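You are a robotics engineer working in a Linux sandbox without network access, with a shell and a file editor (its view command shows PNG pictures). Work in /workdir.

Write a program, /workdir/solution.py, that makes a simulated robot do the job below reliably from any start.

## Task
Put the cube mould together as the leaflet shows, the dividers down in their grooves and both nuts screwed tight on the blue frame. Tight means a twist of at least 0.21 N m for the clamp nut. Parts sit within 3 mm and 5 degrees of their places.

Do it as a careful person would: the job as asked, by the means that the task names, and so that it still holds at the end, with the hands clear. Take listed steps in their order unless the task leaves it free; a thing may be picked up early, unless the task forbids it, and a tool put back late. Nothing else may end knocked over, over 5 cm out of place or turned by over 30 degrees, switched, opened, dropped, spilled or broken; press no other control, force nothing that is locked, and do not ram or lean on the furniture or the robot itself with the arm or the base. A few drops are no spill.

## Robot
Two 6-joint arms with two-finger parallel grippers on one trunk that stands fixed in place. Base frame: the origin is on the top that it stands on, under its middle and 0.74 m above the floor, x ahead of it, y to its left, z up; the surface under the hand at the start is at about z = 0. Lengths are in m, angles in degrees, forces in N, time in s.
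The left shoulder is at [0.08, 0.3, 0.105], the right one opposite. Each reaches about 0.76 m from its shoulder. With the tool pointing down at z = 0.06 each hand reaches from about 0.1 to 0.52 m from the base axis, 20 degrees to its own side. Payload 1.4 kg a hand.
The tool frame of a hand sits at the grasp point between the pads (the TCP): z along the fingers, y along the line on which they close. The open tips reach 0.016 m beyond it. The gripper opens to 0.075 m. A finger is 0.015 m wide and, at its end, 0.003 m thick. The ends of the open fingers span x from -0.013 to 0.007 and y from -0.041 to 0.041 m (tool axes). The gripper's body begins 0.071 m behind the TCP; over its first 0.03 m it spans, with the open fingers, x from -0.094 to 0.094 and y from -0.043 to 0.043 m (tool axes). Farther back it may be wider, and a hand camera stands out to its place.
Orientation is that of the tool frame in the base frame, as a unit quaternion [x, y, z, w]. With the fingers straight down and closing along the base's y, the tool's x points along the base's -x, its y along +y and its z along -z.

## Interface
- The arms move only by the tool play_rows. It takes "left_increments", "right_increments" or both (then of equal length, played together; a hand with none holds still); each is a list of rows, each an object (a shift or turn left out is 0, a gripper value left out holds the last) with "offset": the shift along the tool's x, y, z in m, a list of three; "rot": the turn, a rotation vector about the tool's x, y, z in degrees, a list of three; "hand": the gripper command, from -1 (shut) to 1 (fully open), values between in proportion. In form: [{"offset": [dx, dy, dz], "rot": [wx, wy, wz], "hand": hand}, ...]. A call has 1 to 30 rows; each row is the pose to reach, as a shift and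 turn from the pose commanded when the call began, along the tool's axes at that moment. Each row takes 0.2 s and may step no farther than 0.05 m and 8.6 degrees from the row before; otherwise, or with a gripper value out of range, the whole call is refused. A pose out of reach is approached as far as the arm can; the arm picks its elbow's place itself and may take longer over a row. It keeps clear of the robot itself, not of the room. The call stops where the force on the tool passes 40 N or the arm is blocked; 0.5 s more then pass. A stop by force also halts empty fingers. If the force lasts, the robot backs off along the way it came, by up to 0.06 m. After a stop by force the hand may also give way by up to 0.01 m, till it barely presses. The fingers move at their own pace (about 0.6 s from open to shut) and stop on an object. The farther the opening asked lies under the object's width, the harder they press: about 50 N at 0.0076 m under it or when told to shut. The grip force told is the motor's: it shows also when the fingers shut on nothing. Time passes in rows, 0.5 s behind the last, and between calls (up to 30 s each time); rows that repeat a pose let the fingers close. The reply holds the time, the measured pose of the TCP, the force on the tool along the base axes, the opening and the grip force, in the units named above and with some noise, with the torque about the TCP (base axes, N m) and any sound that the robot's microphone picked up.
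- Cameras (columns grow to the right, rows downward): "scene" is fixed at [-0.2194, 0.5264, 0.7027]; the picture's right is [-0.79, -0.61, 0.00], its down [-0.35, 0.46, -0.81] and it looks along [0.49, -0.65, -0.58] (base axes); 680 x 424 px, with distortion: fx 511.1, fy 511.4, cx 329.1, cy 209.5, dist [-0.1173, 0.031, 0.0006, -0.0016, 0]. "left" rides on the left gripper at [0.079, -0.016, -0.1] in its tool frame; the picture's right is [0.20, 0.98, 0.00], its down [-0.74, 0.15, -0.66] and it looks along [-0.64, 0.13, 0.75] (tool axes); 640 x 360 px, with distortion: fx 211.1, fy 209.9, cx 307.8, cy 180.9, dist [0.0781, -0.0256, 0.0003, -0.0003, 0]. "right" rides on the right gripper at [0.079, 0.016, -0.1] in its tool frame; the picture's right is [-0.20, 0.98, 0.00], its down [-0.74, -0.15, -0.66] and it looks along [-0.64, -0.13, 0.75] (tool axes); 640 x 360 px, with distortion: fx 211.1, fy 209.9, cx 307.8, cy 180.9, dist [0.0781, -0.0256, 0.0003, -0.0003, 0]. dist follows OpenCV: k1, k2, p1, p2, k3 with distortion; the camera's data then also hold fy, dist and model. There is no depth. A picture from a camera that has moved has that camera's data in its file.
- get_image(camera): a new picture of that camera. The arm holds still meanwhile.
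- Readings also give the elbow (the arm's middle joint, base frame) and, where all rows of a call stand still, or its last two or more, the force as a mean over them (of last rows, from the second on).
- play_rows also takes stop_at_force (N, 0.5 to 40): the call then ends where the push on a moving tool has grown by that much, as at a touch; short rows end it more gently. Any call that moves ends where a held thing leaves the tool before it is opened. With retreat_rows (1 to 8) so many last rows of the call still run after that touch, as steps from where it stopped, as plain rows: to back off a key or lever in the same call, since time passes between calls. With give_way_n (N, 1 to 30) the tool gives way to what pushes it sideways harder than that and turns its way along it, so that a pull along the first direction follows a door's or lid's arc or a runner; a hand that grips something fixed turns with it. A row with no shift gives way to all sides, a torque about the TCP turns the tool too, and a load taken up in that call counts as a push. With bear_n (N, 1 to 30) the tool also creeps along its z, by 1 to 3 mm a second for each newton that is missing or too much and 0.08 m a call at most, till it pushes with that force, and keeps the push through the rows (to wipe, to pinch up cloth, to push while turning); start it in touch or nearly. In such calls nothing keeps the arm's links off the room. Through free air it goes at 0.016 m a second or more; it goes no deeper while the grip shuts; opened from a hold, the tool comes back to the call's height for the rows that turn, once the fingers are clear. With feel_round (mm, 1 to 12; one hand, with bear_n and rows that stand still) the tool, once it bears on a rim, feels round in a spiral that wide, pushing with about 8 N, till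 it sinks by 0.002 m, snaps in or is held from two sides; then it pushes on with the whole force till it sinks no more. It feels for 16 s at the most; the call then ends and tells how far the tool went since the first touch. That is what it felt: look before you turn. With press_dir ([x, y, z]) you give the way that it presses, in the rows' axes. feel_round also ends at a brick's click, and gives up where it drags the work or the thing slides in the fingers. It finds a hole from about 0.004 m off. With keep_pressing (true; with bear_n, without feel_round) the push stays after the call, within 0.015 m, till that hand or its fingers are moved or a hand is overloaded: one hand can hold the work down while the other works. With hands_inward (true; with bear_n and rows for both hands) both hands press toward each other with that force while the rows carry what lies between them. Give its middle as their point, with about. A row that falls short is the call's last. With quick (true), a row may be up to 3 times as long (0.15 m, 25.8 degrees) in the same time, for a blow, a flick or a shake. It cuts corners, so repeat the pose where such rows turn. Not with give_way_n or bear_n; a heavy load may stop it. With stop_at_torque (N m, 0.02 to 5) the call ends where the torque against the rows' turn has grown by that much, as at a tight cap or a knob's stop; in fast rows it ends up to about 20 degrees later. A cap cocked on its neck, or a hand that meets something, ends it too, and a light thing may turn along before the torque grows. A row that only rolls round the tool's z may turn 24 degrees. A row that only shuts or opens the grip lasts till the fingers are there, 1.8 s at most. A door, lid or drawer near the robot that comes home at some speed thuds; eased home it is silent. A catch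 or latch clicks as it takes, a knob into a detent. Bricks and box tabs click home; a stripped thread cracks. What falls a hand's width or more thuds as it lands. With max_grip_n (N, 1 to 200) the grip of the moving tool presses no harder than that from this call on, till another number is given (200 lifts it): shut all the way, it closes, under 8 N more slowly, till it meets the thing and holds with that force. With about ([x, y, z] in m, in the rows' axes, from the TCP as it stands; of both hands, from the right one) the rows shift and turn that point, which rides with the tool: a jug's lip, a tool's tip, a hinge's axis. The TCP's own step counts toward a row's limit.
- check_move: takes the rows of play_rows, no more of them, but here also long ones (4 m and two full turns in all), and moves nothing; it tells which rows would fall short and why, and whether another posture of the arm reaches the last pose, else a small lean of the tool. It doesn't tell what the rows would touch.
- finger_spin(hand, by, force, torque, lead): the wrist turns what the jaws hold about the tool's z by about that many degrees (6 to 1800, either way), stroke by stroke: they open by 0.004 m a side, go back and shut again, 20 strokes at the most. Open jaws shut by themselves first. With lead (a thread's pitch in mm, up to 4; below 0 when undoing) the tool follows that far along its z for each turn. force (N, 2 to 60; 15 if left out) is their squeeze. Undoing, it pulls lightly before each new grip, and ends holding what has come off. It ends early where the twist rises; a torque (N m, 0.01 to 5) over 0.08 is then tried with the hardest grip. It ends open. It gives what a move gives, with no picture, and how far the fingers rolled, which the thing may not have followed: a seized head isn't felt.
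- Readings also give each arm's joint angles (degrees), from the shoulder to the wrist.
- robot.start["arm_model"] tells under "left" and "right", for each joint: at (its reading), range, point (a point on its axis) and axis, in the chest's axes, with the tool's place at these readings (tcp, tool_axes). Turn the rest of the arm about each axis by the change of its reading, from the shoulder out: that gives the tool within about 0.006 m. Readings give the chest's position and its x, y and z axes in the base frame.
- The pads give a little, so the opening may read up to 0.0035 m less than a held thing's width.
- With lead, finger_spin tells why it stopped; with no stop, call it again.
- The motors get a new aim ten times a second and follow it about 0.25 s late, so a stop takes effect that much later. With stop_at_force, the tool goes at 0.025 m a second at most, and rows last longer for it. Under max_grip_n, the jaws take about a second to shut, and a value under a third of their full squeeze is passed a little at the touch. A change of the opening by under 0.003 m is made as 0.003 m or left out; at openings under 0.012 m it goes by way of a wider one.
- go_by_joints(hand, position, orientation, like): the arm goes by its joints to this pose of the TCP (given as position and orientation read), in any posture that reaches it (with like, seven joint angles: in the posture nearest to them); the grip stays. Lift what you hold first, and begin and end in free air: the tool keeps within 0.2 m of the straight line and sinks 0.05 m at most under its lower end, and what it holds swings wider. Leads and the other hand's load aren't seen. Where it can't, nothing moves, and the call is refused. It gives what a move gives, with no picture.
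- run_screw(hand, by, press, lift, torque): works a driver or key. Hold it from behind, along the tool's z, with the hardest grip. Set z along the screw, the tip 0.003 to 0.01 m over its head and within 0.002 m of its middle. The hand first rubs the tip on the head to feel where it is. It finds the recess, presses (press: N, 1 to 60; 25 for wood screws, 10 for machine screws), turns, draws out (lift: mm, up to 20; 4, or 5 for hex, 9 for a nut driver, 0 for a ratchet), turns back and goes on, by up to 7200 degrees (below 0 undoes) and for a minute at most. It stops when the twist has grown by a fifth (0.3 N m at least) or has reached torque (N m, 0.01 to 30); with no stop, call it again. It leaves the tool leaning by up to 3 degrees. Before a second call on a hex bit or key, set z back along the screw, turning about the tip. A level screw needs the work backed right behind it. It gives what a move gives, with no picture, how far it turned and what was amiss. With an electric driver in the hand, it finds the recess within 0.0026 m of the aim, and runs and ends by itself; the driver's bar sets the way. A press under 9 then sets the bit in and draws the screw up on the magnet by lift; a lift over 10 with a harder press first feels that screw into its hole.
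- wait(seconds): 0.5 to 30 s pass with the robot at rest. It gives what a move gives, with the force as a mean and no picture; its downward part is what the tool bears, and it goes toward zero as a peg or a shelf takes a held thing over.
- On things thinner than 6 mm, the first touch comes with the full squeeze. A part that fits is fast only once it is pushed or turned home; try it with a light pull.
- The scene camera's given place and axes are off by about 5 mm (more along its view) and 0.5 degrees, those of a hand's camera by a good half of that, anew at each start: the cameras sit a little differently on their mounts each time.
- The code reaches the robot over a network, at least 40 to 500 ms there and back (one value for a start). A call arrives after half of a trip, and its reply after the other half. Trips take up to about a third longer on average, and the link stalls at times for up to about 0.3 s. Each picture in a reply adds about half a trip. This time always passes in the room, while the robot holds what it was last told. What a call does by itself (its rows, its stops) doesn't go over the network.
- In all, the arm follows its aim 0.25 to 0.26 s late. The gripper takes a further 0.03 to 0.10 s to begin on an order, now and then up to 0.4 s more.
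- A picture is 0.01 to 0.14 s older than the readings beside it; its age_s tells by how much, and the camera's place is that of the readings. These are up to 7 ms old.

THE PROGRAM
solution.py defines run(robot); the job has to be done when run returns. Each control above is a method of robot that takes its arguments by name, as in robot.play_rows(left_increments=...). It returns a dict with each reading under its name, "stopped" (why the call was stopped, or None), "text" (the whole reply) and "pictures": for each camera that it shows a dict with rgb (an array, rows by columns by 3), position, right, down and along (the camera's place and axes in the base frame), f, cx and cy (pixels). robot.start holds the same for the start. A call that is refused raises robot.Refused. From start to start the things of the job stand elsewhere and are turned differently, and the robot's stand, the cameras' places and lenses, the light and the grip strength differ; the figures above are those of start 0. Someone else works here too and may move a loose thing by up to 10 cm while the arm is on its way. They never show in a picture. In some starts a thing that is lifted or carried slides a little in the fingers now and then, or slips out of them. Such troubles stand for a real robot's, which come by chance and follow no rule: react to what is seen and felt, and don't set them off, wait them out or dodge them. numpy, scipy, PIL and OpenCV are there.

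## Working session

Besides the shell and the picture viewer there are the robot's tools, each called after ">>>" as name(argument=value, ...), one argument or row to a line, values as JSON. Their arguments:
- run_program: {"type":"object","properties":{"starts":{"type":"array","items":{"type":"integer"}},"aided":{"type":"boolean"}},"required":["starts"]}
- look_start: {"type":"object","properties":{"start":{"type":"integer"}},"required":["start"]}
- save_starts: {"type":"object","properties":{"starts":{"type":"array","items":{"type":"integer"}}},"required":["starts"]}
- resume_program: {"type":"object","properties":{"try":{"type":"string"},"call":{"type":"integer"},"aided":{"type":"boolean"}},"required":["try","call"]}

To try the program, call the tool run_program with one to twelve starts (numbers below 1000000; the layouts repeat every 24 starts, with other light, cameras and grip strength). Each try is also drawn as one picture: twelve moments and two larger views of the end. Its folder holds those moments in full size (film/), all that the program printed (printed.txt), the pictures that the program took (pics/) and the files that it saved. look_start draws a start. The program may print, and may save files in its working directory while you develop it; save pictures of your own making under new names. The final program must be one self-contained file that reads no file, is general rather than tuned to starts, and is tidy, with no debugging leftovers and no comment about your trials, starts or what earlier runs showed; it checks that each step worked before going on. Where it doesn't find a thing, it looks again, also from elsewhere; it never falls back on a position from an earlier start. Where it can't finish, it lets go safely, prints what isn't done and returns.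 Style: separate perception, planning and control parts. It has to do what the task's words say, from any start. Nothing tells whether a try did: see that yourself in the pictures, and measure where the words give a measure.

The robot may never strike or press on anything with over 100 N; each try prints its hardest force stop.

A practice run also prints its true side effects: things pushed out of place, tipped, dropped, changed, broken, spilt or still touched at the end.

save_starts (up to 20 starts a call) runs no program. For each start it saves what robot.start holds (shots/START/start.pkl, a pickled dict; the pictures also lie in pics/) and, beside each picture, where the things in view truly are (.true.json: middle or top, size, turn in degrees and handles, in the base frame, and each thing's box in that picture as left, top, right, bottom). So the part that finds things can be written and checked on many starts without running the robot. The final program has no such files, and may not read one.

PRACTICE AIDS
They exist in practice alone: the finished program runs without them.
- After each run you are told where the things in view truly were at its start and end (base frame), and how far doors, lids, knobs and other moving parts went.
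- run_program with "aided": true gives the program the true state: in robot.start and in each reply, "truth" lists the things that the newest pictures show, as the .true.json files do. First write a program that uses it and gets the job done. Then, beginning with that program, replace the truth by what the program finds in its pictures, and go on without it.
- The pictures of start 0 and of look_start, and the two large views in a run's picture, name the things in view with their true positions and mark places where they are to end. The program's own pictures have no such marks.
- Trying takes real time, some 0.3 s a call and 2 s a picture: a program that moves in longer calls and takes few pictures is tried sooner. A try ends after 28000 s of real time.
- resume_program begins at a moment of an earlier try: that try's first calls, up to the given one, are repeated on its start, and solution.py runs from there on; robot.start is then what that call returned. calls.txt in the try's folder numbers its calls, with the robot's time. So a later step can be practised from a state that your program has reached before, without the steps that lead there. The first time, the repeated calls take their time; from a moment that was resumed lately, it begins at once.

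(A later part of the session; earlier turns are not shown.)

```bash
cd /workdir && cat src/c_perception.py src/d_search.py
```

```text
# ======================================================================================
# Perception: pictures
# ======================================================================================

def wood_colour(rgb):
    """The colour of the lit table top in a picture, or None if too little of it shows."""
    pixels = rgb[::4, ::4].reshape(-1, 3).astype(float) + 1
    green, blue = pixels[:, 1] / pixels[:, 0], pixels[:, 2] / pixels[:, 0]
    warm = (green > 0.68) & (green < 0.97) & (blue > 0.38) & (blue < 0.8) & (blue < 0.86 * green) & (pixels[:, 0] > 60)
    if warm.mean() < 0.04:
        return None
    pixels = pixels[warm]
    return np.median(pixels[pixels[:, 0] >= np.percentile(pixels[:, 0], 40)], axis=0)


class View:
    """One picture with its lens; the colours are counted against the wood of the table."""

    def __init__(self, camera, picture, wood, gap):
        self.camera, self.gap = camera, gap
        self.told = pose(np.array([picture["right"], picture["down"], picture["along"]]).T, picture["position"])
        self.told[:3, :3] = Rotation.from_matrix(self.told[:3, :3]).as_matrix()
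        self.focal = np.array([picture["f"], picture.get("fy", picture["f"])])
        self.centre = np.array([picture["cx"], picture["cy"]])
        self.lens = np.array(picture.get("dist", np.zeros(5)), float)
        self.colours = (picture["rgb"] / wood).astype(np.float32)
        self.size = np.array(self.colours.shape[1::-1])
        self.widest = 1.15 * np.sum((self.size / 2 / self.focal) ** 2)
        self.tints = {}

    def tint(self, name):
        if name not in self.tints:
            self.tints[name] = cv2.GaussianBlur(self.colours @ np.float32(TINTS[name]), (0, 0), 0.6)
        return self.tints[name]

    def project(self, points):
        """Pixels of points given in the camera's frame; far outside the picture if they are not in view."""
        depth = np.maximum(points[:, 2], 1e-3)
        x, y = points[:, 0] / depth, points[:, 1] / depth
        square = x * x + y * y
        capped = np.minimum(square, self.widest)
        k1, k2, p1, p2, k3 = self.lens
        gain = 1 + capped * (k1 + capped * (k2 + capped * k3))
        x, y = (x * gain + 2 * p1 * x * y + p2 * (capped + 2 * x * x),
                y * gain + 2 * p2 * x * y + p1 * (capped + 2 * y * y))
        pixels = np.c_[x, y] * self.focal + self.centre
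        pixels[(points[:, 2] < 0.01) | (square > self.widest)] = -1e4
        return pixels

    def rays(self, pixels):
        """The directions in the camera's frame in which these pixels look."""
        flat = cv2.undistortPoints(((pixels - self.centre) / self.focal)[:, None], np.eye(3), self.lens)
        return np.c_[flat[:, 0], np.ones(len(pixels))]

    def contains(self, pixels, border=3):
        return ((pixels > border) & (pixels < self.size - 1 - border)).all(1)

    def find_edges(self, tint, pixels, normals, reach):
        """Where within reach along each normal the tint falls off most steeply, and by how much."""
        steps = np.arange(-reach.max() - 1, reach.max() + 1.25, 0.5)
        line = pixels[:, None] + normals[:, None] * steps[:, None]
        across = normals[:, None, ::-1] * (0.8, -0.8)
        profile = sum(cv2.remap(self.tint(tint), (line + side * across).astype(np.float32), None, cv2.INTER_CUBIC,
                                borderMode=cv2.BORDER_REPLICATE) for side in (-1, 0, 1)) / 3
        fall = profile[:, :-2] - profile[:, 2:]
        before, here, after, steps = fall[:, :-2], fall[:, 1:-1], fall[:, 2:], steps[2:-2]
        nearness = 1 - 0.6 * (steps / reach[:, None]) ** 2
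        merit = np.where((here >= before) & (here >= after) & (nearness >= 0.4), here * nearness, 0)
        best = np.arange(len(pixels)), merit.argmax(1)
        bend = np.minimum(before[best] - 2 * here[best] + after[best], -1e-6)
        offsets = steps[best[1]] + np.clip(0.25 * (before[best] - after[best]) / bend, -0.5, 0.5)
        return offsets, np.where(merit[best] > 0, here[best], 0)


# ======================================================================================
# Perception: the estimate of the arms' errors and of the things' poses
# ======================================================================================

def spread(shift, angle):
    """Standard deviations of a pose from millimetres and degrees, each one number or three."""
    return np.r_[np.broadcast_to(shift, 3) * MM, np.broadcast_to(angle, 3) * DEG]


def resting(shift, angle):
    return spread((shift, shift, 0.15), (0.05, 0.05, angle))


ARM_ERRORS = {"foot": spread(5, (1, 1, 0.5)), "zero": np.array([1.5, 1.5, 1.5, 3, 3, 3]) * DEG,
              "play": np.array([0.2, 0.15, 0.15, 0.25, 0.25, 0.25]) * DEG, "mount": spread(2.5, 0.35)}
EDGE_NOISE = 0.3
EDGE_STRENGTH = 0.035
SEARCH_STEPS = (35, 22, 12, 7, 4, 2.5, 2)


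class Thing:
    """A thing whose pose is kept relative to what carries it: the table (None), a hand or another thing."""

    def __init__(self, shape):
        self.shape = shape
        self.parent, self.local, self.pivot, self.lost = None, np.eye(4), np.zeros(3), True

    @property
    def root(self):
        """The thing that this one sits in, or else itself."""
        return self.parent.root if isinstance(self.parent, Thing) else self


class Match:
    """The edges of one thing as found in one picture."""

    def __init__(self, thing, edges, normals, found, strength):
        self.thing, self.edges, self.normals, self.found, self.strength = thing, edges, normals, found, strength
        self.misses = np.full(len(edges), np.inf)

    @property
    def agreeing(self):
        return (np.abs(self.misses) < 0.8) & (self.strength > EDGE_STRENGTH)

    @property
    def share(self):
        return self.agreeing.mean() if len(self.edges) else 0.0


class World:
    """A Kalman filter over named blocks of errors: of the arms, the cameras and the things."""

    def __init__(self):
        self.slots, self.error, self.covariance = {}, np.zeros(0), np.zeros((0, 0))
        self.listed, self.joints, self.gaps, self.wood = [], {}, {}, {}
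        self.fingers, self.floor = Thing(None), 0.0
        self.reset(self.fingers, spread(1, 1))
        self.reset("scene", spread((5, 5, 9), 0.5))
        for side, (name, sigma) in itertools.product(SIDES, ARM_ERRORS.items()):
            self.reset((side, name), sigma)
        for camera in SIDES + ("scene",):
            self.reset((camera, "fringe"), np.full(len(TINTS), 0.25))

    def reset(self, block, sigma):
        if block not in self.slots:
            self.slots[block] = np.arange(len(sigma)) + len(self.error)
            self.error = np.pad(self.error, (0, len(sigma)))
            self.covariance = np.pad(self.covariance, (0, len(sigma)))
        self.fade(block, 0.0, sigma)

    def fade(self, block, keep, sigma):
        """Keeps that share of what is known of a block and adds new uncertainty."""
        slots = self.slots[block]
        self.error[slots] *= keep
        self.covariance[slots] *= np.reshape(keep, (-1, 1))
        self.covariance[:, slots] *= keep
        self.covariance[slots, slots] += sigma ** 2

    def loosen(self, block, sigma):
        self.fade(block, 1.0, sigma)

    def value(self, block):
        return self.error[self.slots[block]]

    @property
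    def things(self):
        """The things whose places are known."""
        return [thing for thing in self.listed if not thing.root.lost]

    def family(self, thing):
        return [member for member in self.listed if member.root is thing]

    def add(self, shape):
        """Lists a thing that has yet to be found."""
        self.listed.append(Thing(shape))
        self.reset(self.listed[-1], spread(1, 1))
        return self.listed[-1]

    def put(self, thing, parent, local, sigma):
        """Notes anew where a thing is, relative to its parent."""
        thing.parent, thing.local, thing.lost = parent, local, False
        thing.pivot = np.zeros(3) if parent in SIDES else apply(local, thing.shape.solids.centre) * (1, 1, 0)
        thing.pivot[2] = 0 if parent in SIDES else apply(local, thing.shape.solids.corners)[:, 2].min()
        self.reset(thing, sigma)
        return thing

    def snapshot(self):
        return self.error.copy(), self.covariance.copy(), [dict(vars(thing)) for thing in self.listed]

    def restore(self, snapshot):
        self.error, self.covariance = snapshot[0].copy(), snapshot[1].copy()
        for thing, state in zip(self.listed, snapshot[2]):
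            vars(thing).update(state)

    def note_joints(self, side, joints):
        """The play of a joint is forgotten as the joint moves on."""
        travel = np.abs(joints - self.joints.get(side, joints))
        keep = np.exp(-np.minimum(travel / (4 * DEG), 0.25) - np.linalg.norm(travel) / (40 * DEG))
        self.fade((side, "play"), keep, ARM_ERRORS["play"] * np.sqrt(1 - keep ** 2))
        self.joints[side] = joints

    def view(self, camera, picture):
        wood = wood_colour(picture["rgb"])
        self.wood[camera] = self.wood.get(camera, np.array([180.0, 150.0, 105.0])) if wood is None else wood
        view = View(camera, picture, self.wood[camera], self.gaps.get(camera))
        if camera in SIDES:
            view.joints = arm_joints(camera, view.told @ inverse(MOUNT[camera]))
            self.note_joints(camera, view.joints)
        return view

    def true_frames(self, side, joints):
        """Where the arm's joints and tool really are when the motors read these angles."""
        foot = nudge(self.value((side, "foot")), FOOT[side])
        angles = joints + self.value((side, "zero")) + self.value((side, "play"))
        return [foot @ frame for frame in arm_frames(side, angles)]

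    def joints_for(self, side, tool):
        """The motor angles that really bring the tool to this pose, or None."""
        angles = arm_joints(side, inverse(nudge(self.value((side, "foot")), FOOT[side])) @ tool)
        return None if angles is None else angles - self.value((side, "zero")) - self.value((side, "play"))

    def pose(self, item):
        """The pose of a tool (by its side) or a thing."""
        return self.locate(item)[0]

    def local_pose(self, thing):
        return nudge(self.value(thing), thing.pivot) @ thing.local

    def locate(self, item):
        """The pose of a tool or a thing, and its twist per unit of each error."""
        if item is None:
            return np.eye(4), np.zeros((6, len(self.error)))
        if item in SIDES:
            slope = np.zeros((6, len(self.error)))
            *frames, tool = self.true_frames(item, self.joints[item])
            axes = np.array([frame[:3, :3] @ axis for frame, axis in zip(frames, JOINT_AXES)])
            screws = np.c_[np.cross([frame[:3, 3] for frame in frames], axes), axes].T
            slope[:, self.slots[item, "zero"]] = slope[:, self.slots[item, "play"]] = screws
            slope[:, self.slots[item, "foot"]] = twists(np.eye(3), FOOT[item])
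            return tool, slope
        parent, slope = self.locate(item.parent)
        slope[:, self.slots[item]] = twists(parent[:3, :3], apply(parent, item.pivot + self.value(item)[:3]))
        return parent @ self.local_pose(item), slope

    def doubt(self, thing, side):
        """The standard deviation of a thing's place as an arm has it, in the worst direction."""
        frame, slope = self.locate(thing)
        slope = slope - self.locate(side)[1]
        slope[:, self.slots[side, "play"]] = 0
        slope = slope[:3] + np.cross(slope[3:].T, frame[:3, 3]).T
        return np.sqrt(np.linalg.eigvalsh(slope @ self.covariance @ slope.T)[-1])

    def locate_camera(self, view):
        if view.camera in SIDES:
            tool, slope = self.locate(view.camera)
            block, told = (view.camera, "mount"), tool @ MOUNT[view.camera]
        else:
            block, told, slope = "scene", view.told, np.zeros((6, len(self.error)))
        camera = told @ nudge(self.value(block))
        slope[:, self.slots[block]] = twists(camera[:3, :3], camera[:3, 3])
        return camera, slope

    def hidden(self, view, eye, points, ignored=(), margin=1.2 * MM):
        """Which points are hidden from the eye by the robot or by a known thing."""
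        blockers = [(thing.shape.solids, self.pose(thing), margin) for thing in self.things if thing not in ignored]
        blockers += [(solids, np.eye(4), margin + 5 * MM) for solids in (TRUNK, *PEDESTALS.values())]
        hidden = np.zeros(len(points), bool)
        for side in SIDES:
            frames = self.true_frames(side, self.joints[side])
            if side == view.camera:
                blockers += [(FINGER, frames[-1] @ finger, margin + 0.6 * MM) for finger in finger_poses(view.gap)]
                blockers += [(PALM, frames[-1], margin + 2 * MM)]
            rows = link_balls(frames)[:UPPER_ARM_BALLS] if side == view.camera else arm_balls(frames)
            hidden |= balls_hide(rows + (0, 0, 0, margin + 6 * MM), points, eye[:3, 3])
        sights = unit(points - eye[:3, 3])
        for solids, frame, margin in blockers:
            towards = apply(frame, solids.centre) - eye[:3, 3]
            near = (np.linalg.norm(np.cross(sights, towards), axis=1) < solids.radius + 2 * margin) & ~hidden
            if near.any():
                local = inverse(frame)
                hidden[near] = solids.hide(apply(local, points[near]), apply(local, eye[:3, 3]), margin)
        return hidden

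    def visible_edges(self, view, thing):
        """The edge samples of a thing that should show in the picture, thinned to the picture's grain."""
        camera, frame = self.locate_camera(view)[0], self.pose(thing)
        edges, eye = thing.shape.edges, apply(inverse(frame), camera[:3, 3])
        sight = unit(eye - edges[:, :3])
        face, flank = (sight * edges[:, 6:9]).sum(1), (sight * edges[:, 9:12]).sum(1)
        edges = edges[np.choose(edges[:, 13].astype(int), [face * flank < 0, face > 0.12, True])]
        pixels = view.project(apply(inverse(camera) @ frame, edges[:, :3]))
        _, first = np.unique((pixels // 2) @ (1, 4096) + edges[:, 12] / 8, return_index=True)
        edges = edges[first[view.contains(pixels[first])]]
        if thing is self.fingers:
            return edges
        edges = edges[~thing.shape.solids.hide(edges[:, :3], eye, -0.4 * MM)]
        return edges[~self.hidden(view, camera, apply(frame, edges[:, :3]), [thing])]

    def linearise(self, view, thing, edges, normals=None):
        """Expected pixels of edge samples, their outward normals, and how they move with the errors."""
        (camera, camera_slope), (frame, thing_slope) = self.locate_camera(view), self.locate(thing)
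        relative = inverse(camera) @ frame
        points = apply(relative, edges[:, :3])
        pixels = view.project(points)
        rates = np.stack([view.project(points + axis * 1e-5) - pixels for axis in np.eye(3)], axis=2) / 1e-5
        if normals is None:
            def seen(directions):
                return np.einsum("nij,nj->ni", rates, directions @ relative[:3, :3].T)
            normals = unit(seen(edges[:, 3:6]))[:, ::-1] * (1, -1)
            outward = edges[:, 9:12] + edges[:, 6:9] * (edges[:, 13:14] == OUTLINE)
            normals *= np.where((seen(outward) * normals).sum(1) < 0, -1, 1)[:, None]
        pull = np.einsum("ni,nij->nj", normals, rates) @ camera[:3, :3].T
        slope = np.c_[pull, np.cross(apply(frame, edges[:, :3]), pull)] @ (thing_slope - camera_slope)
        fringe = self.slots[view.camera, "fringe"][edges[:, 12].astype(int)]
        slope[np.arange(len(edges)), fringe] = 1
        return pixels + normals * self.error[fringe, None], normals, slope

    def observe_fingers(self, view):
        """Finds out how the camera sits on its hand from the open fingers in its picture."""
        self.fingers.shape = fingers_shape(view.gap)
        self.observe(view, [self.put(self.fingers, view.camera, np.eye(4), spread(0.15, 0.1))])

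    def match(self, view, thing, limit):
        edges = self.visible_edges(view, thing)
        pixels, normals, slope = self.linearise(view, thing, edges)
        reach = np.clip(3 * np.sqrt(((slope @ self.covariance) * slope).sum(1)) + 1, 2, limit)
        offsets, strength = np.zeros((2, len(edges)))
        for tint in np.unique(edges[:, 12]).astype(int):
            chosen = edges[:, 12] == tint
            offsets[chosen], strength[chosen] = view.find_edges(TINT_NAMES[tint], pixels[chosen], normals[chosen],
                                                                reach[chosen])
        return Match(thing, edges, normals, pixels + normals * offsets[:, None], strength)

    def observe(self, view, things, widest=12):
        """Fits the things' edges to a picture, from coarse to fine, and updates the whole estimate."""
        prior, information = self.error.copy(), np.linalg.inv(self.covariance)
        for limit in [limit for limit in SEARCH_STEPS if limit <= widest]:
            matches = [self.match(view, thing, limit) for thing in things]
            for tolerance in (limit / 2, limit / 4, max(limit / 8, 0.4)):
                normal, gradient = information.copy(), information @ (prior - self.error)
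                for match in matches:
                    pixels, _, slope = self.linearise(view, match.thing, match.edges, match.normals)
                    match.misses = ((match.found - pixels) * match.normals).sum(1)
                    weights = np.clip(match.strength / EDGE_STRENGTH - 0.7, 0, 2) / 2
                    weights *= (1 + (match.misses / tolerance / 1.5) ** 2) ** -2
                    weights /= (1 + weights.sum() / 80) * max(EDGE_NOISE, limit / 10) ** 2
                    normal += slope.T @ (slope * weights[:, None])
                    gradient += slope.T @ (match.misses * weights)
                self.error = self.error + np.linalg.solve(normal, gradient)
        self.covariance = np.linalg.inv(normal)
        self.covariance = (self.covariance + self.covariance.T) / 2
        return matches


# ======================================================================================
# Perception: finding things on the table
# ======================================================================================

CELL = 4 * MM
WOOD, DARK, LIGHT, BLUE, BRASS = 1, 2, 4, 8, 16
COLOURS = {BASE: DARK, FRAME: BLUE, HOLDER: DARK, WALL: LIGHT, NUT: DARK, DIVIDER: BRASS}
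TABLE_X, TABLE_Y = np.arange(-0.24, 1.0, CELL), np.arange(-0.92, 0.88, CELL)
GOOD_SCORE = 0.45
TWO_WAYS = (WALL, BASE, HOLDER)


def lattice(xs, ys):
    return np.stack(np.meshgrid(xs, ys, indexing="ij"), axis=-1).reshape(-1, 2)


def some(points, count):
    return points[np.random.default_rng(0).permutation(len(points))[:count]]


PATCHES = np.array([middle + lattice(*[np.linspace(-0.08, 0.08, 5)] * 2)
                    for middle in lattice(np.arange(0.06, 0.75, 0.11), np.arange(-0.66, 0.67, 0.11))
                    if min(np.linalg.norm(middle - FOOT[side][:2]) for side in SIDES) < 0.68])


class Probes:
    """Points (x, y) at which certain colours should show.

    They lie at a height. Probes beside a thing face outward, and lie on the table where they face the eye.
    """

    def __init__(self, points, height, colours, outward=None):
        self.points, self.height, self.colours, self.outward = points, height, colours, outward


class Pattern:
    """How a thing that rests in a certain way looks: probes on it, and probes on the bare table round it."""

    def __init__(self, rest, yaws, on, around):
        self.rest, self.yaws, self.parts = rest, np.array(yaws) * DEG, (on, around)


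@functools.cache
def resting_pattern(shape, rolled=(0, 0), load_colours=0):
    """The pattern of a thing that lies turned by these degrees about x and y, with others on it."""
    rotation = turn(np.array([*rolled, 0]) * DEG)
    rest = pose(rotation, -rotation @ shape.solids.centre * (1, 1, 0) - Z * (shape.solids.corners @ rotation[2]).min())
    bodies = sorted((apply(rest, body) for body in shape.solids.bodies), key=lambda body: -body[:, 2].max())
    corners = np.vstack(bodies)
    low, high = corners.min(0) - 0.014, corners.max(0) + 0.014
    points = lattice(np.arange(low[0], high[0], 2 * MM), np.arange(low[1], high[1], 2 * MM))
    (outside, tops, edge_tops, facing) = np.full(len(points), np.inf), *np.zeros((3, len(points)))
    for body in bodies:
        sides = ConvexHull(body[:, :2]).equations
        distances = points @ sides[:, :2].T + sides[:, 2]
        distance, top = distances.max(1), round(body[:, 2].max(), 3)
        tops[(distance < -4.5 * MM) & (outside > 0)] = top
        nearer = distance < outside - 1e-6
        edge_tops[nearer] = top
        facing[nearer] = (np.arctan2(sides[:, 1], sides[:, 0]) / (45 * DEG)).round()[distances.argmax(1)][nearer] % 8
        outside = np.minimum(outside, distance)
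    inner, ring = some(np.flatnonzero(tops), 60), some(np.flatnonzero((outside > 5 * MM) & (outside < 12 * MM)), 60)
    on = [Probes(points[inner[tops[inner] == top]], top, COLOURS[shape] | load_colours) for top in set(tops[inner])]
    around = [Probes(points[ring[(edge_tops[ring] == top) & (facing[ring] == way)]], top, WOOD | load_colours,
                     way * 45 * DEG) for top, way in set(zip(edge_tops[ring], facing[ring]))]
    return Pattern(rest, [0] if shape is NUT and not any(rolled) else range(0, 180, 3), on, around)


@functools.cache
def leaflet_pattern():
    def row(xs, up, colours):
        points = apply(BOARD, [(x, up, 0) for x in xs])
        return Probes(points[:, :2], points[0, 2], colours)
    across, picture = np.linspace(-0.2, 0.2, 11), np.linspace(0.07, 0.185, 10)
    paper = [row(across, 0.01, LIGHT), row(across[[0, 1, 2, 3, 5, 6, 10]], 0.128, LIGHT), row(across[6:], 0.275, LIGHT)]
    ink = [row(picture, 0.042, DARK | BLUE), row(picture, 0.08, DARK | BLUE),
           row(np.linspace(-0.06, 0.03, 8), 0.07, DARK | BLUE), row(np.linspace(-0.175, -0.115, 5), 0.185, DARK)]
    return Pattern(np.eye(4), range(0, 360, 3), paper + ink, [Probes(lattice(across, (-0.108, -0.118)), 0.0, WOOD)])


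class Overview:
    """A picture laid out over the table, without the parts that the robot and the known things hide."""

    def __init__(self, world, view):
        self.view, self.eye, self.maps = view, world.locate_camera(view)[0], {}
        colours = cv2.GaussianBlur(view.colours, (0, 0), 0.6)
        light = colours.mean(2)
        cool = (colours[..., 2] - colours[..., 0]) / (light + 0.05)
        self.kinds = np.select([cool > 0.8, cool < -0.3, light < 0.36, cool < 0.18, light < 0.7],
                               [BLUE, BRASS, DARK, WOOD, DARK], LIGHT)
        pixels = lattice(np.arange(1, view.size[0], 3.0), np.arange(1, view.size[1], 3.0))
        rays = view.rays(pixels) @ self.eye[:3, :3].T
        points = self.eye[:3, 3] + rays * self.eye[2, 3] / np.maximum(-rays[:, 2:], 0.05)
        clear = ~world.hidden(view, self.eye, points, margin=3 * MM) & (-unit(rays)[:, 2] > 0.25)
        clear = clear.reshape(len(np.unique(pixels[:, 0])), -1).T
        self.clear = cv2.resize(clear.astype(np.float32), tuple(view.size))

    def sample(self, image, cells, height=0.0):
        """What an image holds at these cells (rows, columns, x and y) of a level plane."""
        points = np.c_[cells.reshape(-1, 2), np.full(cells.size // 2, height)]
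        pixels = self.view.project(apply(inverse(self.eye), points)).astype(np.float32)
        return cv2.remap(image, pixels.reshape(cells.shape), None, cv2.INTER_LINEAR)

    def shows(self, patches):
        """Which patches of the table show almost whole, and from near enough."""
        near = np.linalg.norm(patches.mean(1) - self.eye[:2, 3], axis=1) < 0.0022 * self.view.focal[0]
        return near & (self.sample(self.clear, patches).mean(1) > 0.85)

    def evidence(self, height, colours, outward=None):
        """A map of the table: 1 where these colours show, negative where others do, and 0 where nothing does."""
        key = height, colours, outward
        if key not in self.maps and outward is None:
            image = np.where(self.kinds & colours, 1, -1.5).astype(np.float32) * self.clear
            self.maps[key] = self.sample(image, lattice(TABLE_X, TABLE_Y).reshape(len(TABLE_X), -1, 2), height)
        elif key not in self.maps:
            x, y = np.cos(outward * DEG), np.sin(outward * DEG)
            beyond = (TABLE_X[:, None] - self.eye[0, 3]) * x + (TABLE_Y - self.eye[1, 3]) * y > 0
            self.maps[key] = np.where(beyond, self.evidence(height, colours), self.evidence(0.0, colours))
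        return self.maps[key]

    def places(self, pattern, count=3):
        """The scores and the poses at which a pattern fits best."""
        border = int(max(np.hypot(*probes.points.T).max() for part in pattern.parts for probes in part) / CELL) + 2
        rows, columns = len(TABLE_X) - 2 * border, len(TABLE_Y) - 2 * border
        best, yaws = np.zeros((2, rows, columns), np.float32)
        for yaw in pattern.yaws:
            score = np.ones_like(best)
            for part in pattern.parts:
                total = np.zeros_like(best)
                for probes in part:
                    outward = None if probes.outward is None else round((probes.outward + yaw) / DEG / 15) % 24 * 15
                    evidence = self.evidence(probes.height, probes.colours, outward)
                    for row, column in (probes.points @ turn(Z * yaw)[:2, :2].T / CELL).round().astype(int) + border:
                        total += evidence[row:row + rows, column:column + columns]
                score *= np.maximum(total, 0) / sum(len(probes.points) for probes in part)
            yaws[score > best] = yaw
            best = np.maximum(best, score)
        for _ in range(count):
            row, column = np.unravel_index(best.argmax(), best.shape)
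            if best[row, column] < GOOD_SCORE ** 2:
                break
            yield (np.sqrt(best[row, column]),
                   flat_pose(TABLE_X[row + border], TABLE_Y[column + border], yaws[row, column]) @ pattern.rest)
            best[max(row - 3, 0):row + 4, max(column - 3, 0):column + 4] = 0


def pattern_of(world, thing):
    if thing.shape is LEAFLET:
        return leaflet_pattern()
    return resting_pattern(thing.shape, (0, 0), sum({COLOURS[member.shape] for member in world.family(thing)[1:]}))


def agreement(matches):
    """The share of the expected edges that show; it counts for less where few are expected."""
    return sum(match.agreeing.sum() for match in matches) / max(15, sum(len(match.edges) for match in matches))


def refuted(matches):
    """Whether a picture speaks against the poses of these things."""
    return sum(len(match.edges) for match in matches) >= 10 and agreement(matches) < 0.5


def well_seen(world, view, thing):
    """Whether a picture shows most of a thing, from near."""
    eye, points = world.locate_camera(view)[0], apply(world.pose(thing), some(thing.shape.edges[:, :3], 60))
    shown = view.contains(view.project(apply(inverse(eye), points))) & ~world.hidden(view, eye, points, world.family(thing))
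    sight = eye[:3, 3] - points.mean(0)
    if thing.shape is LEAFLET:
        return shown.mean() > 0.7
    return shown.mean() > 0.85 and np.linalg.norm(sight) < 0.36 and unit(sight)[2] > 0.6


def spot(world, view, thing, guess=None):
    """Looks for a thing on the table in one picture, also near a guessed pose. Tells whether it was found."""
    thing.lost = True
    overview, before = Overview(world, view), world.snapshot()
    places = [(score, place, 0.0) for score, place in overview.places(pattern_of(world, thing))]
    if guess is not None:
        places.append((0.72, guess, 0.04))
    best, chosen = 0.0, before
    for (score, place, bonus), half_turns in itertools.product(places, range(1 + (thing.shape in TWO_WAYS))):
        world.put(thing, None, pose(turn(Z * np.pi * half_turns) @ place[:3, :3], place[:3, 3]), resting(40, 15))
        pixel = np.linalg.norm(overview.eye[:3, 3] - place[:3, 3]) / view.focal[0]
        share = agreement(world.observe(view, world.family(thing), np.clip(0.014 / pixel, 7, 22)))
        if score * share > 0.45 and share + bonus + 0.1 * score - 0.005 * half_turns > best:
            best, chosen = share + bonus + 0.1 * score - 0.005 * half_turns, world.snapshot()
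        world.restore(before)
    world.restore(chosen)
    return not thing.lost
```

```bash
cd /workdir && cat src/e_planning.py src/f_arm.py
```

```text
# ======================================================================================
# Planning: free space and routes
# ======================================================================================

LIMIT_ROOM = 2.5 * DEG
FAR = 0.04
TRAVEL_ROOM = 0.014


class Space:
    """What one arm, with a given opening and its load, has to keep clear of."""

    def __init__(self, world, side, gap, ignored=()):
        self.world, self.side = world, side
        things = [thing for thing in world.things if thing not in ignored]
        self.hand = np.vstack([hand_balls(side, gap)] + [moved_balls(world.local_pose(thing), thing.shape.balls)
                                                         for thing in things if thing.parent == side])
        obstacles = [(thing.shape.solids, world.pose(thing), np.clip(1.5 * world.doubt(thing.root, side) - 5 * MM, 0, 0.03))
                     for thing in things if thing.parent != side]
        obstacles += [(solids, np.eye(4), 0.0) for solids in (TRUNK, *PEDESTALS.values())]
        self.obstacles = [(solids, inverse(frame), margin) for solids, frame, margin in obstacles]
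        self.lows = np.array([apply(frame, solids.corners).min(0) - FAR - margin for solids, frame, margin in obstacles])
        self.highs = np.array([apply(frame, solids.corners).max(0) + FAR + margin for solids, frame, margin in obstacles])
        other = other_side(side)
        self.other_arm = arm_balls(world.true_frames(other, world.joints[other]))

    def clearance(self, joints, travelling=True):
        """The least distance of the arm from anything, up to FAR. At work it may come close to the table."""
        frames = self.world.true_frames(self.side, joints)
        hand, links = moved_balls(frames[-1], self.hand), link_balls(frames)
        least = min(FAR, (hand[:, 2] - hand[:, 3]).min() - (self.world.floor if travelling else -TRAVEL_ROOM))
        for rows in (hand, links):
            low, high = (rows[:, :3] - rows[:, 3:]).min(0), (rows[:, :3] + rows[:, 3:]).max(0)
            for index in np.flatnonzero(((low < self.highs) & (high > self.lows)).all(1)):
                solids, local, margin = self.obstacles[index]
                if rows is hand or solids is not PEDESTALS[self.side]:
                    least = solids.clearance(moved_balls(local, rows), least + margin) - margin
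        least = min(least, ball_gap(hand, links[:UPPER_ARM_BALLS]))
        if travelling:
            least = min(least, ball_gap(np.vstack([hand[::4], links]), self.other_arm) - 0.02)
        return least

    def passable(self, start, end, rooms):
        """Whether the straight way in joint space is free; the room asked for may be less at its ends."""
        length = travel_length(start, end)
        count = int(length / 0.012) + 2
        for index in sorted(range(1, count), key=lambda index: -(index & -index)):
            share = index / count
            wanted = min(TRAVEL_ROOM, rooms[0] + 0.08 * share * length, rooms[1] + 0.08 * (1 - share) * length)
            if self.clearance(start + share * (end - start)) < wanted:
                return False
        return True

    def route(self, start, goal):
        """Joint angles to pass through from start to goal, or None. Two trees of free ways grow till they meet."""
        trees = [[([end], self.clearance(end) - 1.5 * MM)] for end in (start, goal)]
        if self.passable(start, goal, [tree[0][1] for tree in trees]):
            return [goal]
        for via in self.detours(start, goal):
            room = self.clearance(via)
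            if room < TRAVEL_ROOM + 2 * MM:
                continue
            ways = []
            for tree in trees:
                nearest = tree[:1] + sorted(tree[1:], key=lambda branch: travel_length(branch[0][-1], via))[:2]
                way = next((way + [via] for way, last in nearest if self.passable(way[-1], via, (last, room))), None)
                if way:
                    tree.append((way, room))
                    ways.append(way)
            if len(ways) == 2:
                return ways[0][1:] + ways[1][-2::-1]
        return None

    def detours(self, start, goal):
        """Postures above and nearer than the two ends, the shortest detours first, and then folded ones."""
        random = np.random.default_rng(0)
        vias = []
        for share in random.choice([0.0, 0.5, 1.0], 400):
            tool = arm_frames(self.side, start + share * (goal - start))[-1]
            outward = unit((tool[:3, 3] - FOOT[self.side]) * (1, 1, 0))
            size = random.uniform(0.1, 1)
            shift = Z * random.uniform(0.03, 0.16) - outward * random.uniform(0, 0.16) + random.normal(0, 0.025, 3)
            lean = np.cross(outward, Z) * random.uniform(-0.1, 0.6) + Z * random.normal(0, 0.4)
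            via = arm_joints(self.side, pose(turn(lean * size ** 2) @ tool[:3, :3], tool[:3, 3] + shift * size))
            if joint_room(via) > LIMIT_ROOM:
                vias.append(via)
        vias.sort(key=lambda via: travel_length(start, via) + travel_length(via, goal))
        folded = [np.r_[swing, parked(self.side)[1:5], roll] for swing in np.linspace(start[0], goal[0], 5)
                  for roll in (start[5], goal[5], 0)]
        return vias[:50] + folded + vias[50:]


def travel_length(start, end):
    """About how far the farthest part of the arm moves between two postures."""
    return np.linalg.norm((end - start) * (0.45, 0.4, 0.35, 0.25, 0.18, 0.14))


def folded(side, swing, lean=5 * DEG):
    """A posture with the hand high up and close to the arm's foot."""
    outward = turn(Z * swing)
    return arm_joints(side, pose(outward @ turn(-Y * lean) @ DOWN, FOOT[side] + outward @ (0.2, 0, 0.185)))


def parked(side):
    """The posture in which an arm waits, turned away from the work."""
    return folded(side, np.sign(FOOT[side][1]) * 75 * DEG)


# ======================================================================================
# Planning: where to look from
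# ======================================================================================

def viewpoints(world, side, points, distances, random):
    """Free postures from which the hand's camera sees the points, the most telling and nearest first."""
    middle, rated = points.mean(0), []
    swing = np.arctan2(*(middle - FOOT[side])[1::-1])
    mount = MOUNT[side]
    blockers = [(PALM, np.eye(4))] + [(FINGER, finger) for finger in finger_poses(world.gaps[side])]
    blockers += [(thing.shape.solids, world.local_pose(thing)) for thing in world.things if thing.parent == side]
    for _ in range(700):
        lean, yaw, roll = random.uniform((-10, -25, -115), (55, 25, 115)) * DEG
        rotation = turn(Z * swing) @ turn(-Y * lean) @ turn(X * yaw) @ turn(Z * roll) @ DOWN
        sight = mount[:3, :3] @ unit(np.array([random.uniform(-0.5, 0.5), random.uniform(-0.55, -0.3), 1]))
        distance = random.uniform(*distances)
        tool = pose(rotation, middle - rotation @ (mount[:3, 3] + sight * distance))
        joints = world.joints_for(side, tool)
        if joint_room(joints) < LIMIT_ROOM or tool[2, 3] < TIP + world.floor + 0.02:
            continue
        local = apply(inverse(tool), points)
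        seen = apply(inverse(mount), local)
        shown = (np.abs(seen[:, :2]) < seen[:, 2:] * (1.3, 0.76)).all(1)
        for solids, frame in blockers:
            shown &= ~solids.hide(apply(inverse(frame), local), apply(inverse(frame), mount[:3, 3]), 3 * MM)
        steepness = -(rotation @ sight)[2]
        rated.append((0.5 * travel_length(world.joints[side], joints) + distance - shown.mean() - 0.8 * steepness, joints))
    space = Space(world, side, world.gaps[side])
    return (joints for _, joints in sorted(rated, key=lambda entry: entry[0]) if space.clearance(joints) >= 0.02)


def nearest_side(position):
    return min(SIDES, key=lambda side: np.linalg.norm(position - FOOT[side]))


# ======================================================================================
# Planning: grasps and transfers
# ======================================================================================

class Grasp:
    """An arm's tool pose in the frame of a thing."""

    def __init__(self, side, tool, cost=0.0):
        self.side, self.tool, self.cost = side, tool, cost


def tool_at(spot, yaw, lean, lowest=1.5 * MM):
    """The tool pose that has a spot between the pads, raised so that the fingers stay above the lowest level."""
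    rotation = turn(Z * yaw * DEG) @ turn(Y * lean * DEG) @ DOWN
    tool = pose(rotation, spot + rotation[:, 0] * 3 * MM)
    return raised(tool, max(0.0, lowest - apply(tool, FINGER.corners)[:, 2].min()))


class Handling:
    """How a kind of thing is gripped: where on it, across which width, and how wide the fingers open.

    The thing is the same again when it is turned about z by the symmetry (in degrees).
    """

    def __init__(self, shape, spots, yaws, leans, symmetry, width, opening, release):
        self.width, self.opening, self.release = width, opening, release
        self.turns = [flat_pose(0, 0, yaw * DEG) for yaw in range(0, 360, symmetry)]
        tools = [(tool_at(spot, yaw, lean), cost + (lean / 20) ** 2)
                 for (*spot, cost), yaw, lean in itertools.product(spots, yaws, leans)]
        self.grasps = [Grasp(side, tool, cost) for tool, cost in sorted(tools, key=lambda entry: entry[1]) for side in SIDES
                       if shape.solids.clearance(moved_balls(tool, WRIST_BALLS), FAR) > 4 * MM]


LEANS = sorted(range(-54, 55, 6), key=abs)
HANDLING = {
    WALL: Handling(WALL, [(x * MM, 0, 0.037, abs(x) / 10) for x in (0, 15, -15, 30, -30, 55, -55)], (0, 180), LEANS, 360,
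                   WALL_WIDTH, 0.042, 0.028),
    DIVIDER: Handling(DIVIDER, [(0, 0, 0.048, 0)], [90], LEANS[:11], 180, DIVIDER_THICK, 0.022, 0.014),
    FRAME: Handling(FRAME, [(0, 0.033, 0, 0)], (0, 180), LEANS[:15], 180, 0.016, 0.04, 0.026),
    NUT: Handling(NUT, [(0, 0, 0.02, 0)], [0], LEANS, 20, 2 * NUT_RADIUS, 0.052, 0.042),
}
LIFT = 0.042


def reach_cost(world, side, tools):
    """Grows as these tool poses come near the ends of the arm's reach; infinite beyond."""
    room = np.inf
    for tool in tools:
        room = min(room, joint_room(world.joints_for(side, tool)))
        if room < 1.5 * DEG:
            return np.inf
    return 2 * max(0.0, 1 - room / (12 * DEG)) ** 3


def crowding_cost(space, tools):
    """Grows as the arm comes near other things at these tool poses; infinite where it would touch them."""
    least = min(space.clearance(space.world.joints_for(space.side, tool), travelling=False) for tool in tools)
    return np.inf if least < 0.5 * MM else 4 * max(0.0, 1 - least / 0.008) ** 3


class Station:
    """A pose at which a thing is taken up or set down, relative to a parent, and the height to come from."""

    def __init__(self, planner, parent, local, gap, rise=LIFT):
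        self.planner, self.parent, self.local, self.gap, self.rise = planner, parent, local, gap, rise
        self.frame = planner.world.pose(parent) @ local
        self.options, self.rating = functools.cache(self.options), functools.cache(self.rating)

    def tools(self, grasp, variant, shares):
        return [raised(self.frame @ variant @ grasp.tool, share * self.rise) for share in shares]

    def options(self, grasp):
        """The reach costs of a grasp for the thing's equal turns that are in reach, the least first."""
        costs = [(reach_cost(self.planner.world, grasp.side, self.tools(grasp, variant, (1, 0))), variant)
                 for variant in self.planner.handling.turns]
        return sorted((entry for entry in costs if entry[0] < np.inf), key=lambda entry: entry[0])

    def bound(self, grasp):
        return self.options(grasp)[0][0] if self.options(grasp) else np.inf

    def rating(self, grasp):
        """The whole cost of a grasp here, and the turn of the thing that goes with it."""
        best = np.inf, None
        for cost, variant in self.options(grasp):
            if cost < best[0]:
                cost += crowding_cost(self.planner.space(grasp.side, self.gap), self.tools(grasp, variant, (0, 0.5, 1)))
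                best = min(best, (cost, variant), key=lambda entry: entry[0])
        return best


class Transfer:
    """One arm's way of taking a thing from a station (None if it is in the hand) to another."""

    def __init__(self, thing, grasp, start, goal):
        self.thing, self.grasp, self.goal = thing, grasp, goal
        start_cost, self.start_turn = start.rating(grasp) if start else (0.0, None)
        goal_cost, self.goal_turn = goal.rating(grasp) if start_cost < np.inf else (np.inf, None)
        self.cost = grasp.cost + start_cost + goal_cost


def some_of(grasps):
    return list(itertools.islice(grasps, 16))


class Planner:
    """Plans how one thing gets to a goal, directly or by way of a free spot on the table."""

    def __init__(self, world, thing):
        self.world, self.thing, self.handling = world, thing, HANDLING[thing.shape]
        self.space = functools.cache(lambda side, gap: Space(world, side, gap, [thing]))
        if thing.parent in SIDES:
            self.start, self.grasps = None, [Grasp(thing.parent, inverse(world.local_pose(thing)))]
        else:
            self.start = Station(self, thing.parent, world.local_pose(thing), self.handling.opening)
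            self.grasps = self.handling.grasps

    def station(self, parent, local, rise=LIFT):
        return Station(self, parent, local, self.handling.release, rise)

    def between(self, grasps, start, goals):
        """The cheapest transfer from the start to one of the goals, or None."""
        best, least = None, np.inf
        for grasp, goal in itertools.product(grasps, goals):
            if grasp.cost < least and grasp.cost + goal.bound(grasp) + (start.bound(grasp) if start else 0) < least:
                transfer = Transfer(self.thing, grasp, start, goal)
                if transfer.cost < least:
                    best, least = transfer, transfer.cost
        return best

    def direct(self, goals):
        return self.between(self.grasps, self.start, goals)

    def staged(self, goals, table, most=np.inf):
        """The first of two transfers that cost less than the most, or None; table is a free region of the top."""
        onward = some_of(grasp for grasp in self.handling.grasps if any(goal.rating(grasp)[0] < np.inf for goal in goals))
        grasps = some_of(grasp for grasp in self.grasps if not self.start or self.start.rating(grasp)[0] < np.inf)
        best, found = None, 0
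        for frame in self.free_spots(table) if onward and grasps else []:
            first = self.between(grasps, self.start, [self.station(None, frame)])
            second = first and self.between(onward, Station(self, None, frame, self.handling.opening), goals)
            if second and first.cost + second.cost < most:
                best, most = first, first.cost + second.cost
            found += bool(second)
            if found >= 25:
                break
        return best

    def free_spots(self, table):
        """Poses on the table with room round them, in a mixed order."""
        random, shape = np.random.default_rng(0), self.thing.shape
        obstacles = self.space(SIDES[0], self.handling.opening).obstacles
        low, high = table.low[:2], table.high[:2]
        for x, y, yaw in random.uniform((*low, -np.pi), (*high, np.pi), (4000, 3)):
            frame = flat_pose(x, y, yaw)
            if min(np.hypot(*(frame[:2, 3] - FOOT[side][:2])) for side in SIDES) > 0.45:
                continue
            if table.distance(apply(frame, shape.solids.corners)).max() > 0.02:
                continue
            if all(solids.clearance(moved_balls(local @ frame, shape.balls), FAR) > 0.022 for solids, local, _ in obstacles):
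                yield frame


def plan_next(world, things, parent, places, table):
    """The transfer to begin with, to get the things to the places, and its place (None for the table)."""
    planners = [Planner(world, thing) for thing in things]
    goals = [[planner.station(parent, place.local, place.approach) for place in places] for planner in planners]
    direct = [[planner.direct([goal]) for goal in row] for planner, row in zip(planners, goals)]
    costs = np.array([[min(transfer.cost, 8.0) if transfer else 8.0 for transfer in row] for row in direct])
    for row, column in sorted(zip(*linear_sum_assignment(costs)), key=lambda pair: costs[pair]):
        transfer = direct[row][column]
        if things[row].shape is not DIVIDER and costs[row, column] > 2.5:
            staging = planners[row].staged(goals[row], table, transfer.cost - 1.5 if transfer else np.inf)
            if staging:
                return staging, None
        if transfer:
            return transfer, places[column]
    return None, None


def plan_strokes(world, nut, seat, step):
    """The arm that can turn a nut farthest in one stroke, and its tool poses in the frame of the nut's seat."""
    best, count = (0.0, None, []), round(2 * np.pi / step)
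    spaces = {side: Space(world, side, HANDLING[NUT].release, [nut]) for side in SIDES}
    for lean, side in itertools.product(LEANS, SIDES):
        if 1 - abs(lean) / 60 < best[0]:
            break
        tools = [flat_pose(0, 0, -index * step) @ tool_at(Z * 0.02, 0, lean, 4 * MM) for index in range(count)]
        free = [reach_cost(world, side, [seat @ tool]) < 0.8 and crowding_cost(spaces[side], [seat @ tool]) < 2
                for tool in tools]
        for first in (index for index in range(count) if free[index] and not free[index - 1]):
            length = next(length for length in range(count) if not free[(first + length) % count])
            stroke = [tools[(first + index) % count] for index in range(length)]
            merit = min(length * step / (230 * DEG), 1) * (1 - abs(lean) / 60)
            if merit > best[0] and length >= 6 and stroke_entry(world, side, seat, stroke) is not None:
                best = merit, side, stroke
    return best[1:]


def stroke_entry(world, side, seat, stroke):
    """The index of the first tool pose of a stroke that the hand can come down to from above, or None."""
    space = Space(world, side, HANDLING[NUT].release)
    for index, tool in enumerate(stroke):
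        hover = raised(seat @ tool, 0.03)
        if reach_cost(world, side, [hover]) < np.inf and crowding_cost(space, [hover]) < 0.5:
            return index
    return None
# ======================================================================================
# Control: one arm
# ======================================================================================

ROW_SHIFT, ROW_TURN, MOST_ROWS = 0.04, 8 * DEG, 30
SIDEWAYS = np.array([1, 1, 0, 0, 0, 1])


class Trouble(Exception):
    """A step did not go as planned."""


class NoRoute(Trouble):
    """An arm has no free way to where it should go."""


class Failure(Exception):
    """The job cannot be finished."""


class Arm:
    """Moves one arm. It keeps the pose last commanded (the aim), which has to lead the soft arm by its sag."""

    def __init__(self, robot, world, side):
        self.robot, self.world, self.side = robot, world, side
        self.skew, self.sag = np.zeros(6), np.zeros(6)
        self.note(robot.start)
        self.aim = self.measured

    def note(self, reply):
        self.measured = pose(Rotation.from_quat(reply[f"{self.side}_orientation"]).as_matrix(),
                             reply[f"{self.side}_position"])
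        self.force = np.array(reply[f"{self.side}_ft_force"])
        self.moment = np.array(reply[f"{self.side}_moment"])
        self.world.gaps[self.side] = reply[f"{self.side}_finger_gap"]
        self.world.note_joints(self.side, arm_joints(self.side, self.measured) + self.skew)

    @property
    def gap(self):
        return self.world.gaps[self.side]

    @property
    def joints(self):
        return self.world.joints[self.side]

    @property
    def tool(self):
        """Where the tool really is."""
        return self.world.pose(self.side)

    @property
    def load(self):
        """The thing in the hand, or None."""
        return next((thing for thing in self.world.things if thing.parent == self.side), None)

    def tool_for(self, frame):
        """The tool pose that has the thing in the hand at this pose."""
        return frame @ inverse(self.world.local_pose(self.load))

    def look(self):
        view = self.world.view(self.side, self.robot.get_image(camera=self.side)["pictures"][self.side])
        self.skew = view.joints - arm_joints(self.side, self.measured)
        return view

    def play(self, aims, opening=None, **options):
        """Goes through the aims, one to a row, with rows in between where a step is too long."""
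        aims = [aim for start, end in itertools.pairwise([self.aim] + aims) for aim in line(start, end, ROW_SHIFT)]
        grip = {} if opening is None else {"hand": float(np.clip(2 * opening / FULL_GAP - 1, -1, 1))}
        for first in range(0, len(aims), MOST_ROWS):
            batch = aims[first:first + MOST_ROWS]
            steps = [inverse(self.aim) @ aim for aim in batch]
            rows = [{"offset": step[:3, 3].tolist(), "rot": (turn_of(step) / DEG).tolist(), **grip} for step in steps]
            reply = self.robot.play_rows(**{f"{self.side}_increments": rows}, **options)
            self.note(reply)
            self.aim = batch[-1]
            if reply["stopped"] or "out of reach" in reply["text"]:
                self.aim = self.measured
                raise Trouble(f"the {self.side} arm was stopped: {reply['stopped'] or 'out of reach'}")

    def grip(self, opening, **options):
        self.play([self.aim] * 4, opening, **options)

    def aim_at(self, joints):
        return displaced(arm_frames(self.side, joints - self.skew)[-1], self.sag)

    def aim_for(self, tool):
        """The aim that brings the tool really to this pose."""
        joints = self.world.joints_for(self.side, tool)
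        if joint_room(joints) < 0.5 * DEG:
            raise Trouble(f"the {self.side} arm cannot reach there")
        return self.aim_at(joints)

    def follow(self, route, opening=None):
        """Goes through postures, straight in joint space, easing into each."""
        aims, start = [self.aim], self.joints
        for end in route:
            count = int(travel_length(start, end) / 0.004) + 2
            fine = [self.aim_at(joints) for joints in np.linspace(start, end, count)]
            for index, (here, ahead) in enumerate(itertools.pairwise(fine)):
                shift, angle = separation(aims[-1], ahead)
                easing = min(1.0, (0.25 if end is route[-1] else 0.45) + 0.05 * (count - index))
                if shift > ROW_SHIFT * easing or angle > ROW_TURN * easing:
                    aims.append(here)
            aims.append(fine[-1])
            start = end
        self.play(aims[1:] + aims[-1:], opening)

    def travel(self, postures, opening=None):
        """Goes to the first of some postures to which there is a free route."""
        space = Space(self.world, self.side, max(self.gap, opening or 0))
        for joints in itertools.islice(postures, 4):
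            route = joint_room(joints) > 0 and space.route(self.joints, joints)
            if route:
                return self.follow(route, opening)
        raise NoRoute(f"the {self.side} arm has no free route")

    def rise(self, height):
        """Goes straight up, as far as it can."""
        tools = [raised(self.tool, share * height) for share in np.arange(1, 0, -0.125)]
        self.trace([tool for tool in tools if joint_room(self.world.joints_for(self.side, tool)) > DEG][:1])

    def trace(self, tools, step=0.01, opening=None, **options):
        """Takes the tool straight through these true poses."""
        aims = [self.aim] + [self.aim_for(tool) for tool in tools]
        aims = [aim for start, end in itertools.pairwise(aims) for aim in line(start, end, step)]
        self.play(aims + (aims[-1:] or [self.aim]), opening, **options)

    def allow_for_miss(self, tool, gain=0.8):
        """Takes the tool's miss of this pose into the sag."""
        self.sag += gain * offset(tool, self.tool)

    def settle(self, tools, tolerance=1.2 * MM, tries=3, step=0.01):
        """Goes through poses in free air and corrects the aim until the tool is really at the last."""
        self.trace(tools, step)
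        for _ in range(tries):
            shift, angle = separation(self.tool, tools[-1])
            if shift + 0.03 * angle < tolerance:
                break
            self.allow_for_miss(tools[-1])
            self.trace(tools[-1:])

    def relax(self):
        """Stops pushing or carrying: the aim goes to where the arm is."""
        self.sag = np.zeros(6)
        self.play(line(self.aim, self.measured, 0.006))


def line(start, end, step):
    """Poses along the straight way between two poses, without the first."""
    shift, angle = separation(start, end)
    count = int(max(shift / step, angle / min(ROW_TURN, step * 5))) + 1
    return [blend(start, end, (index + 1) / count) for index in range(count)]
```

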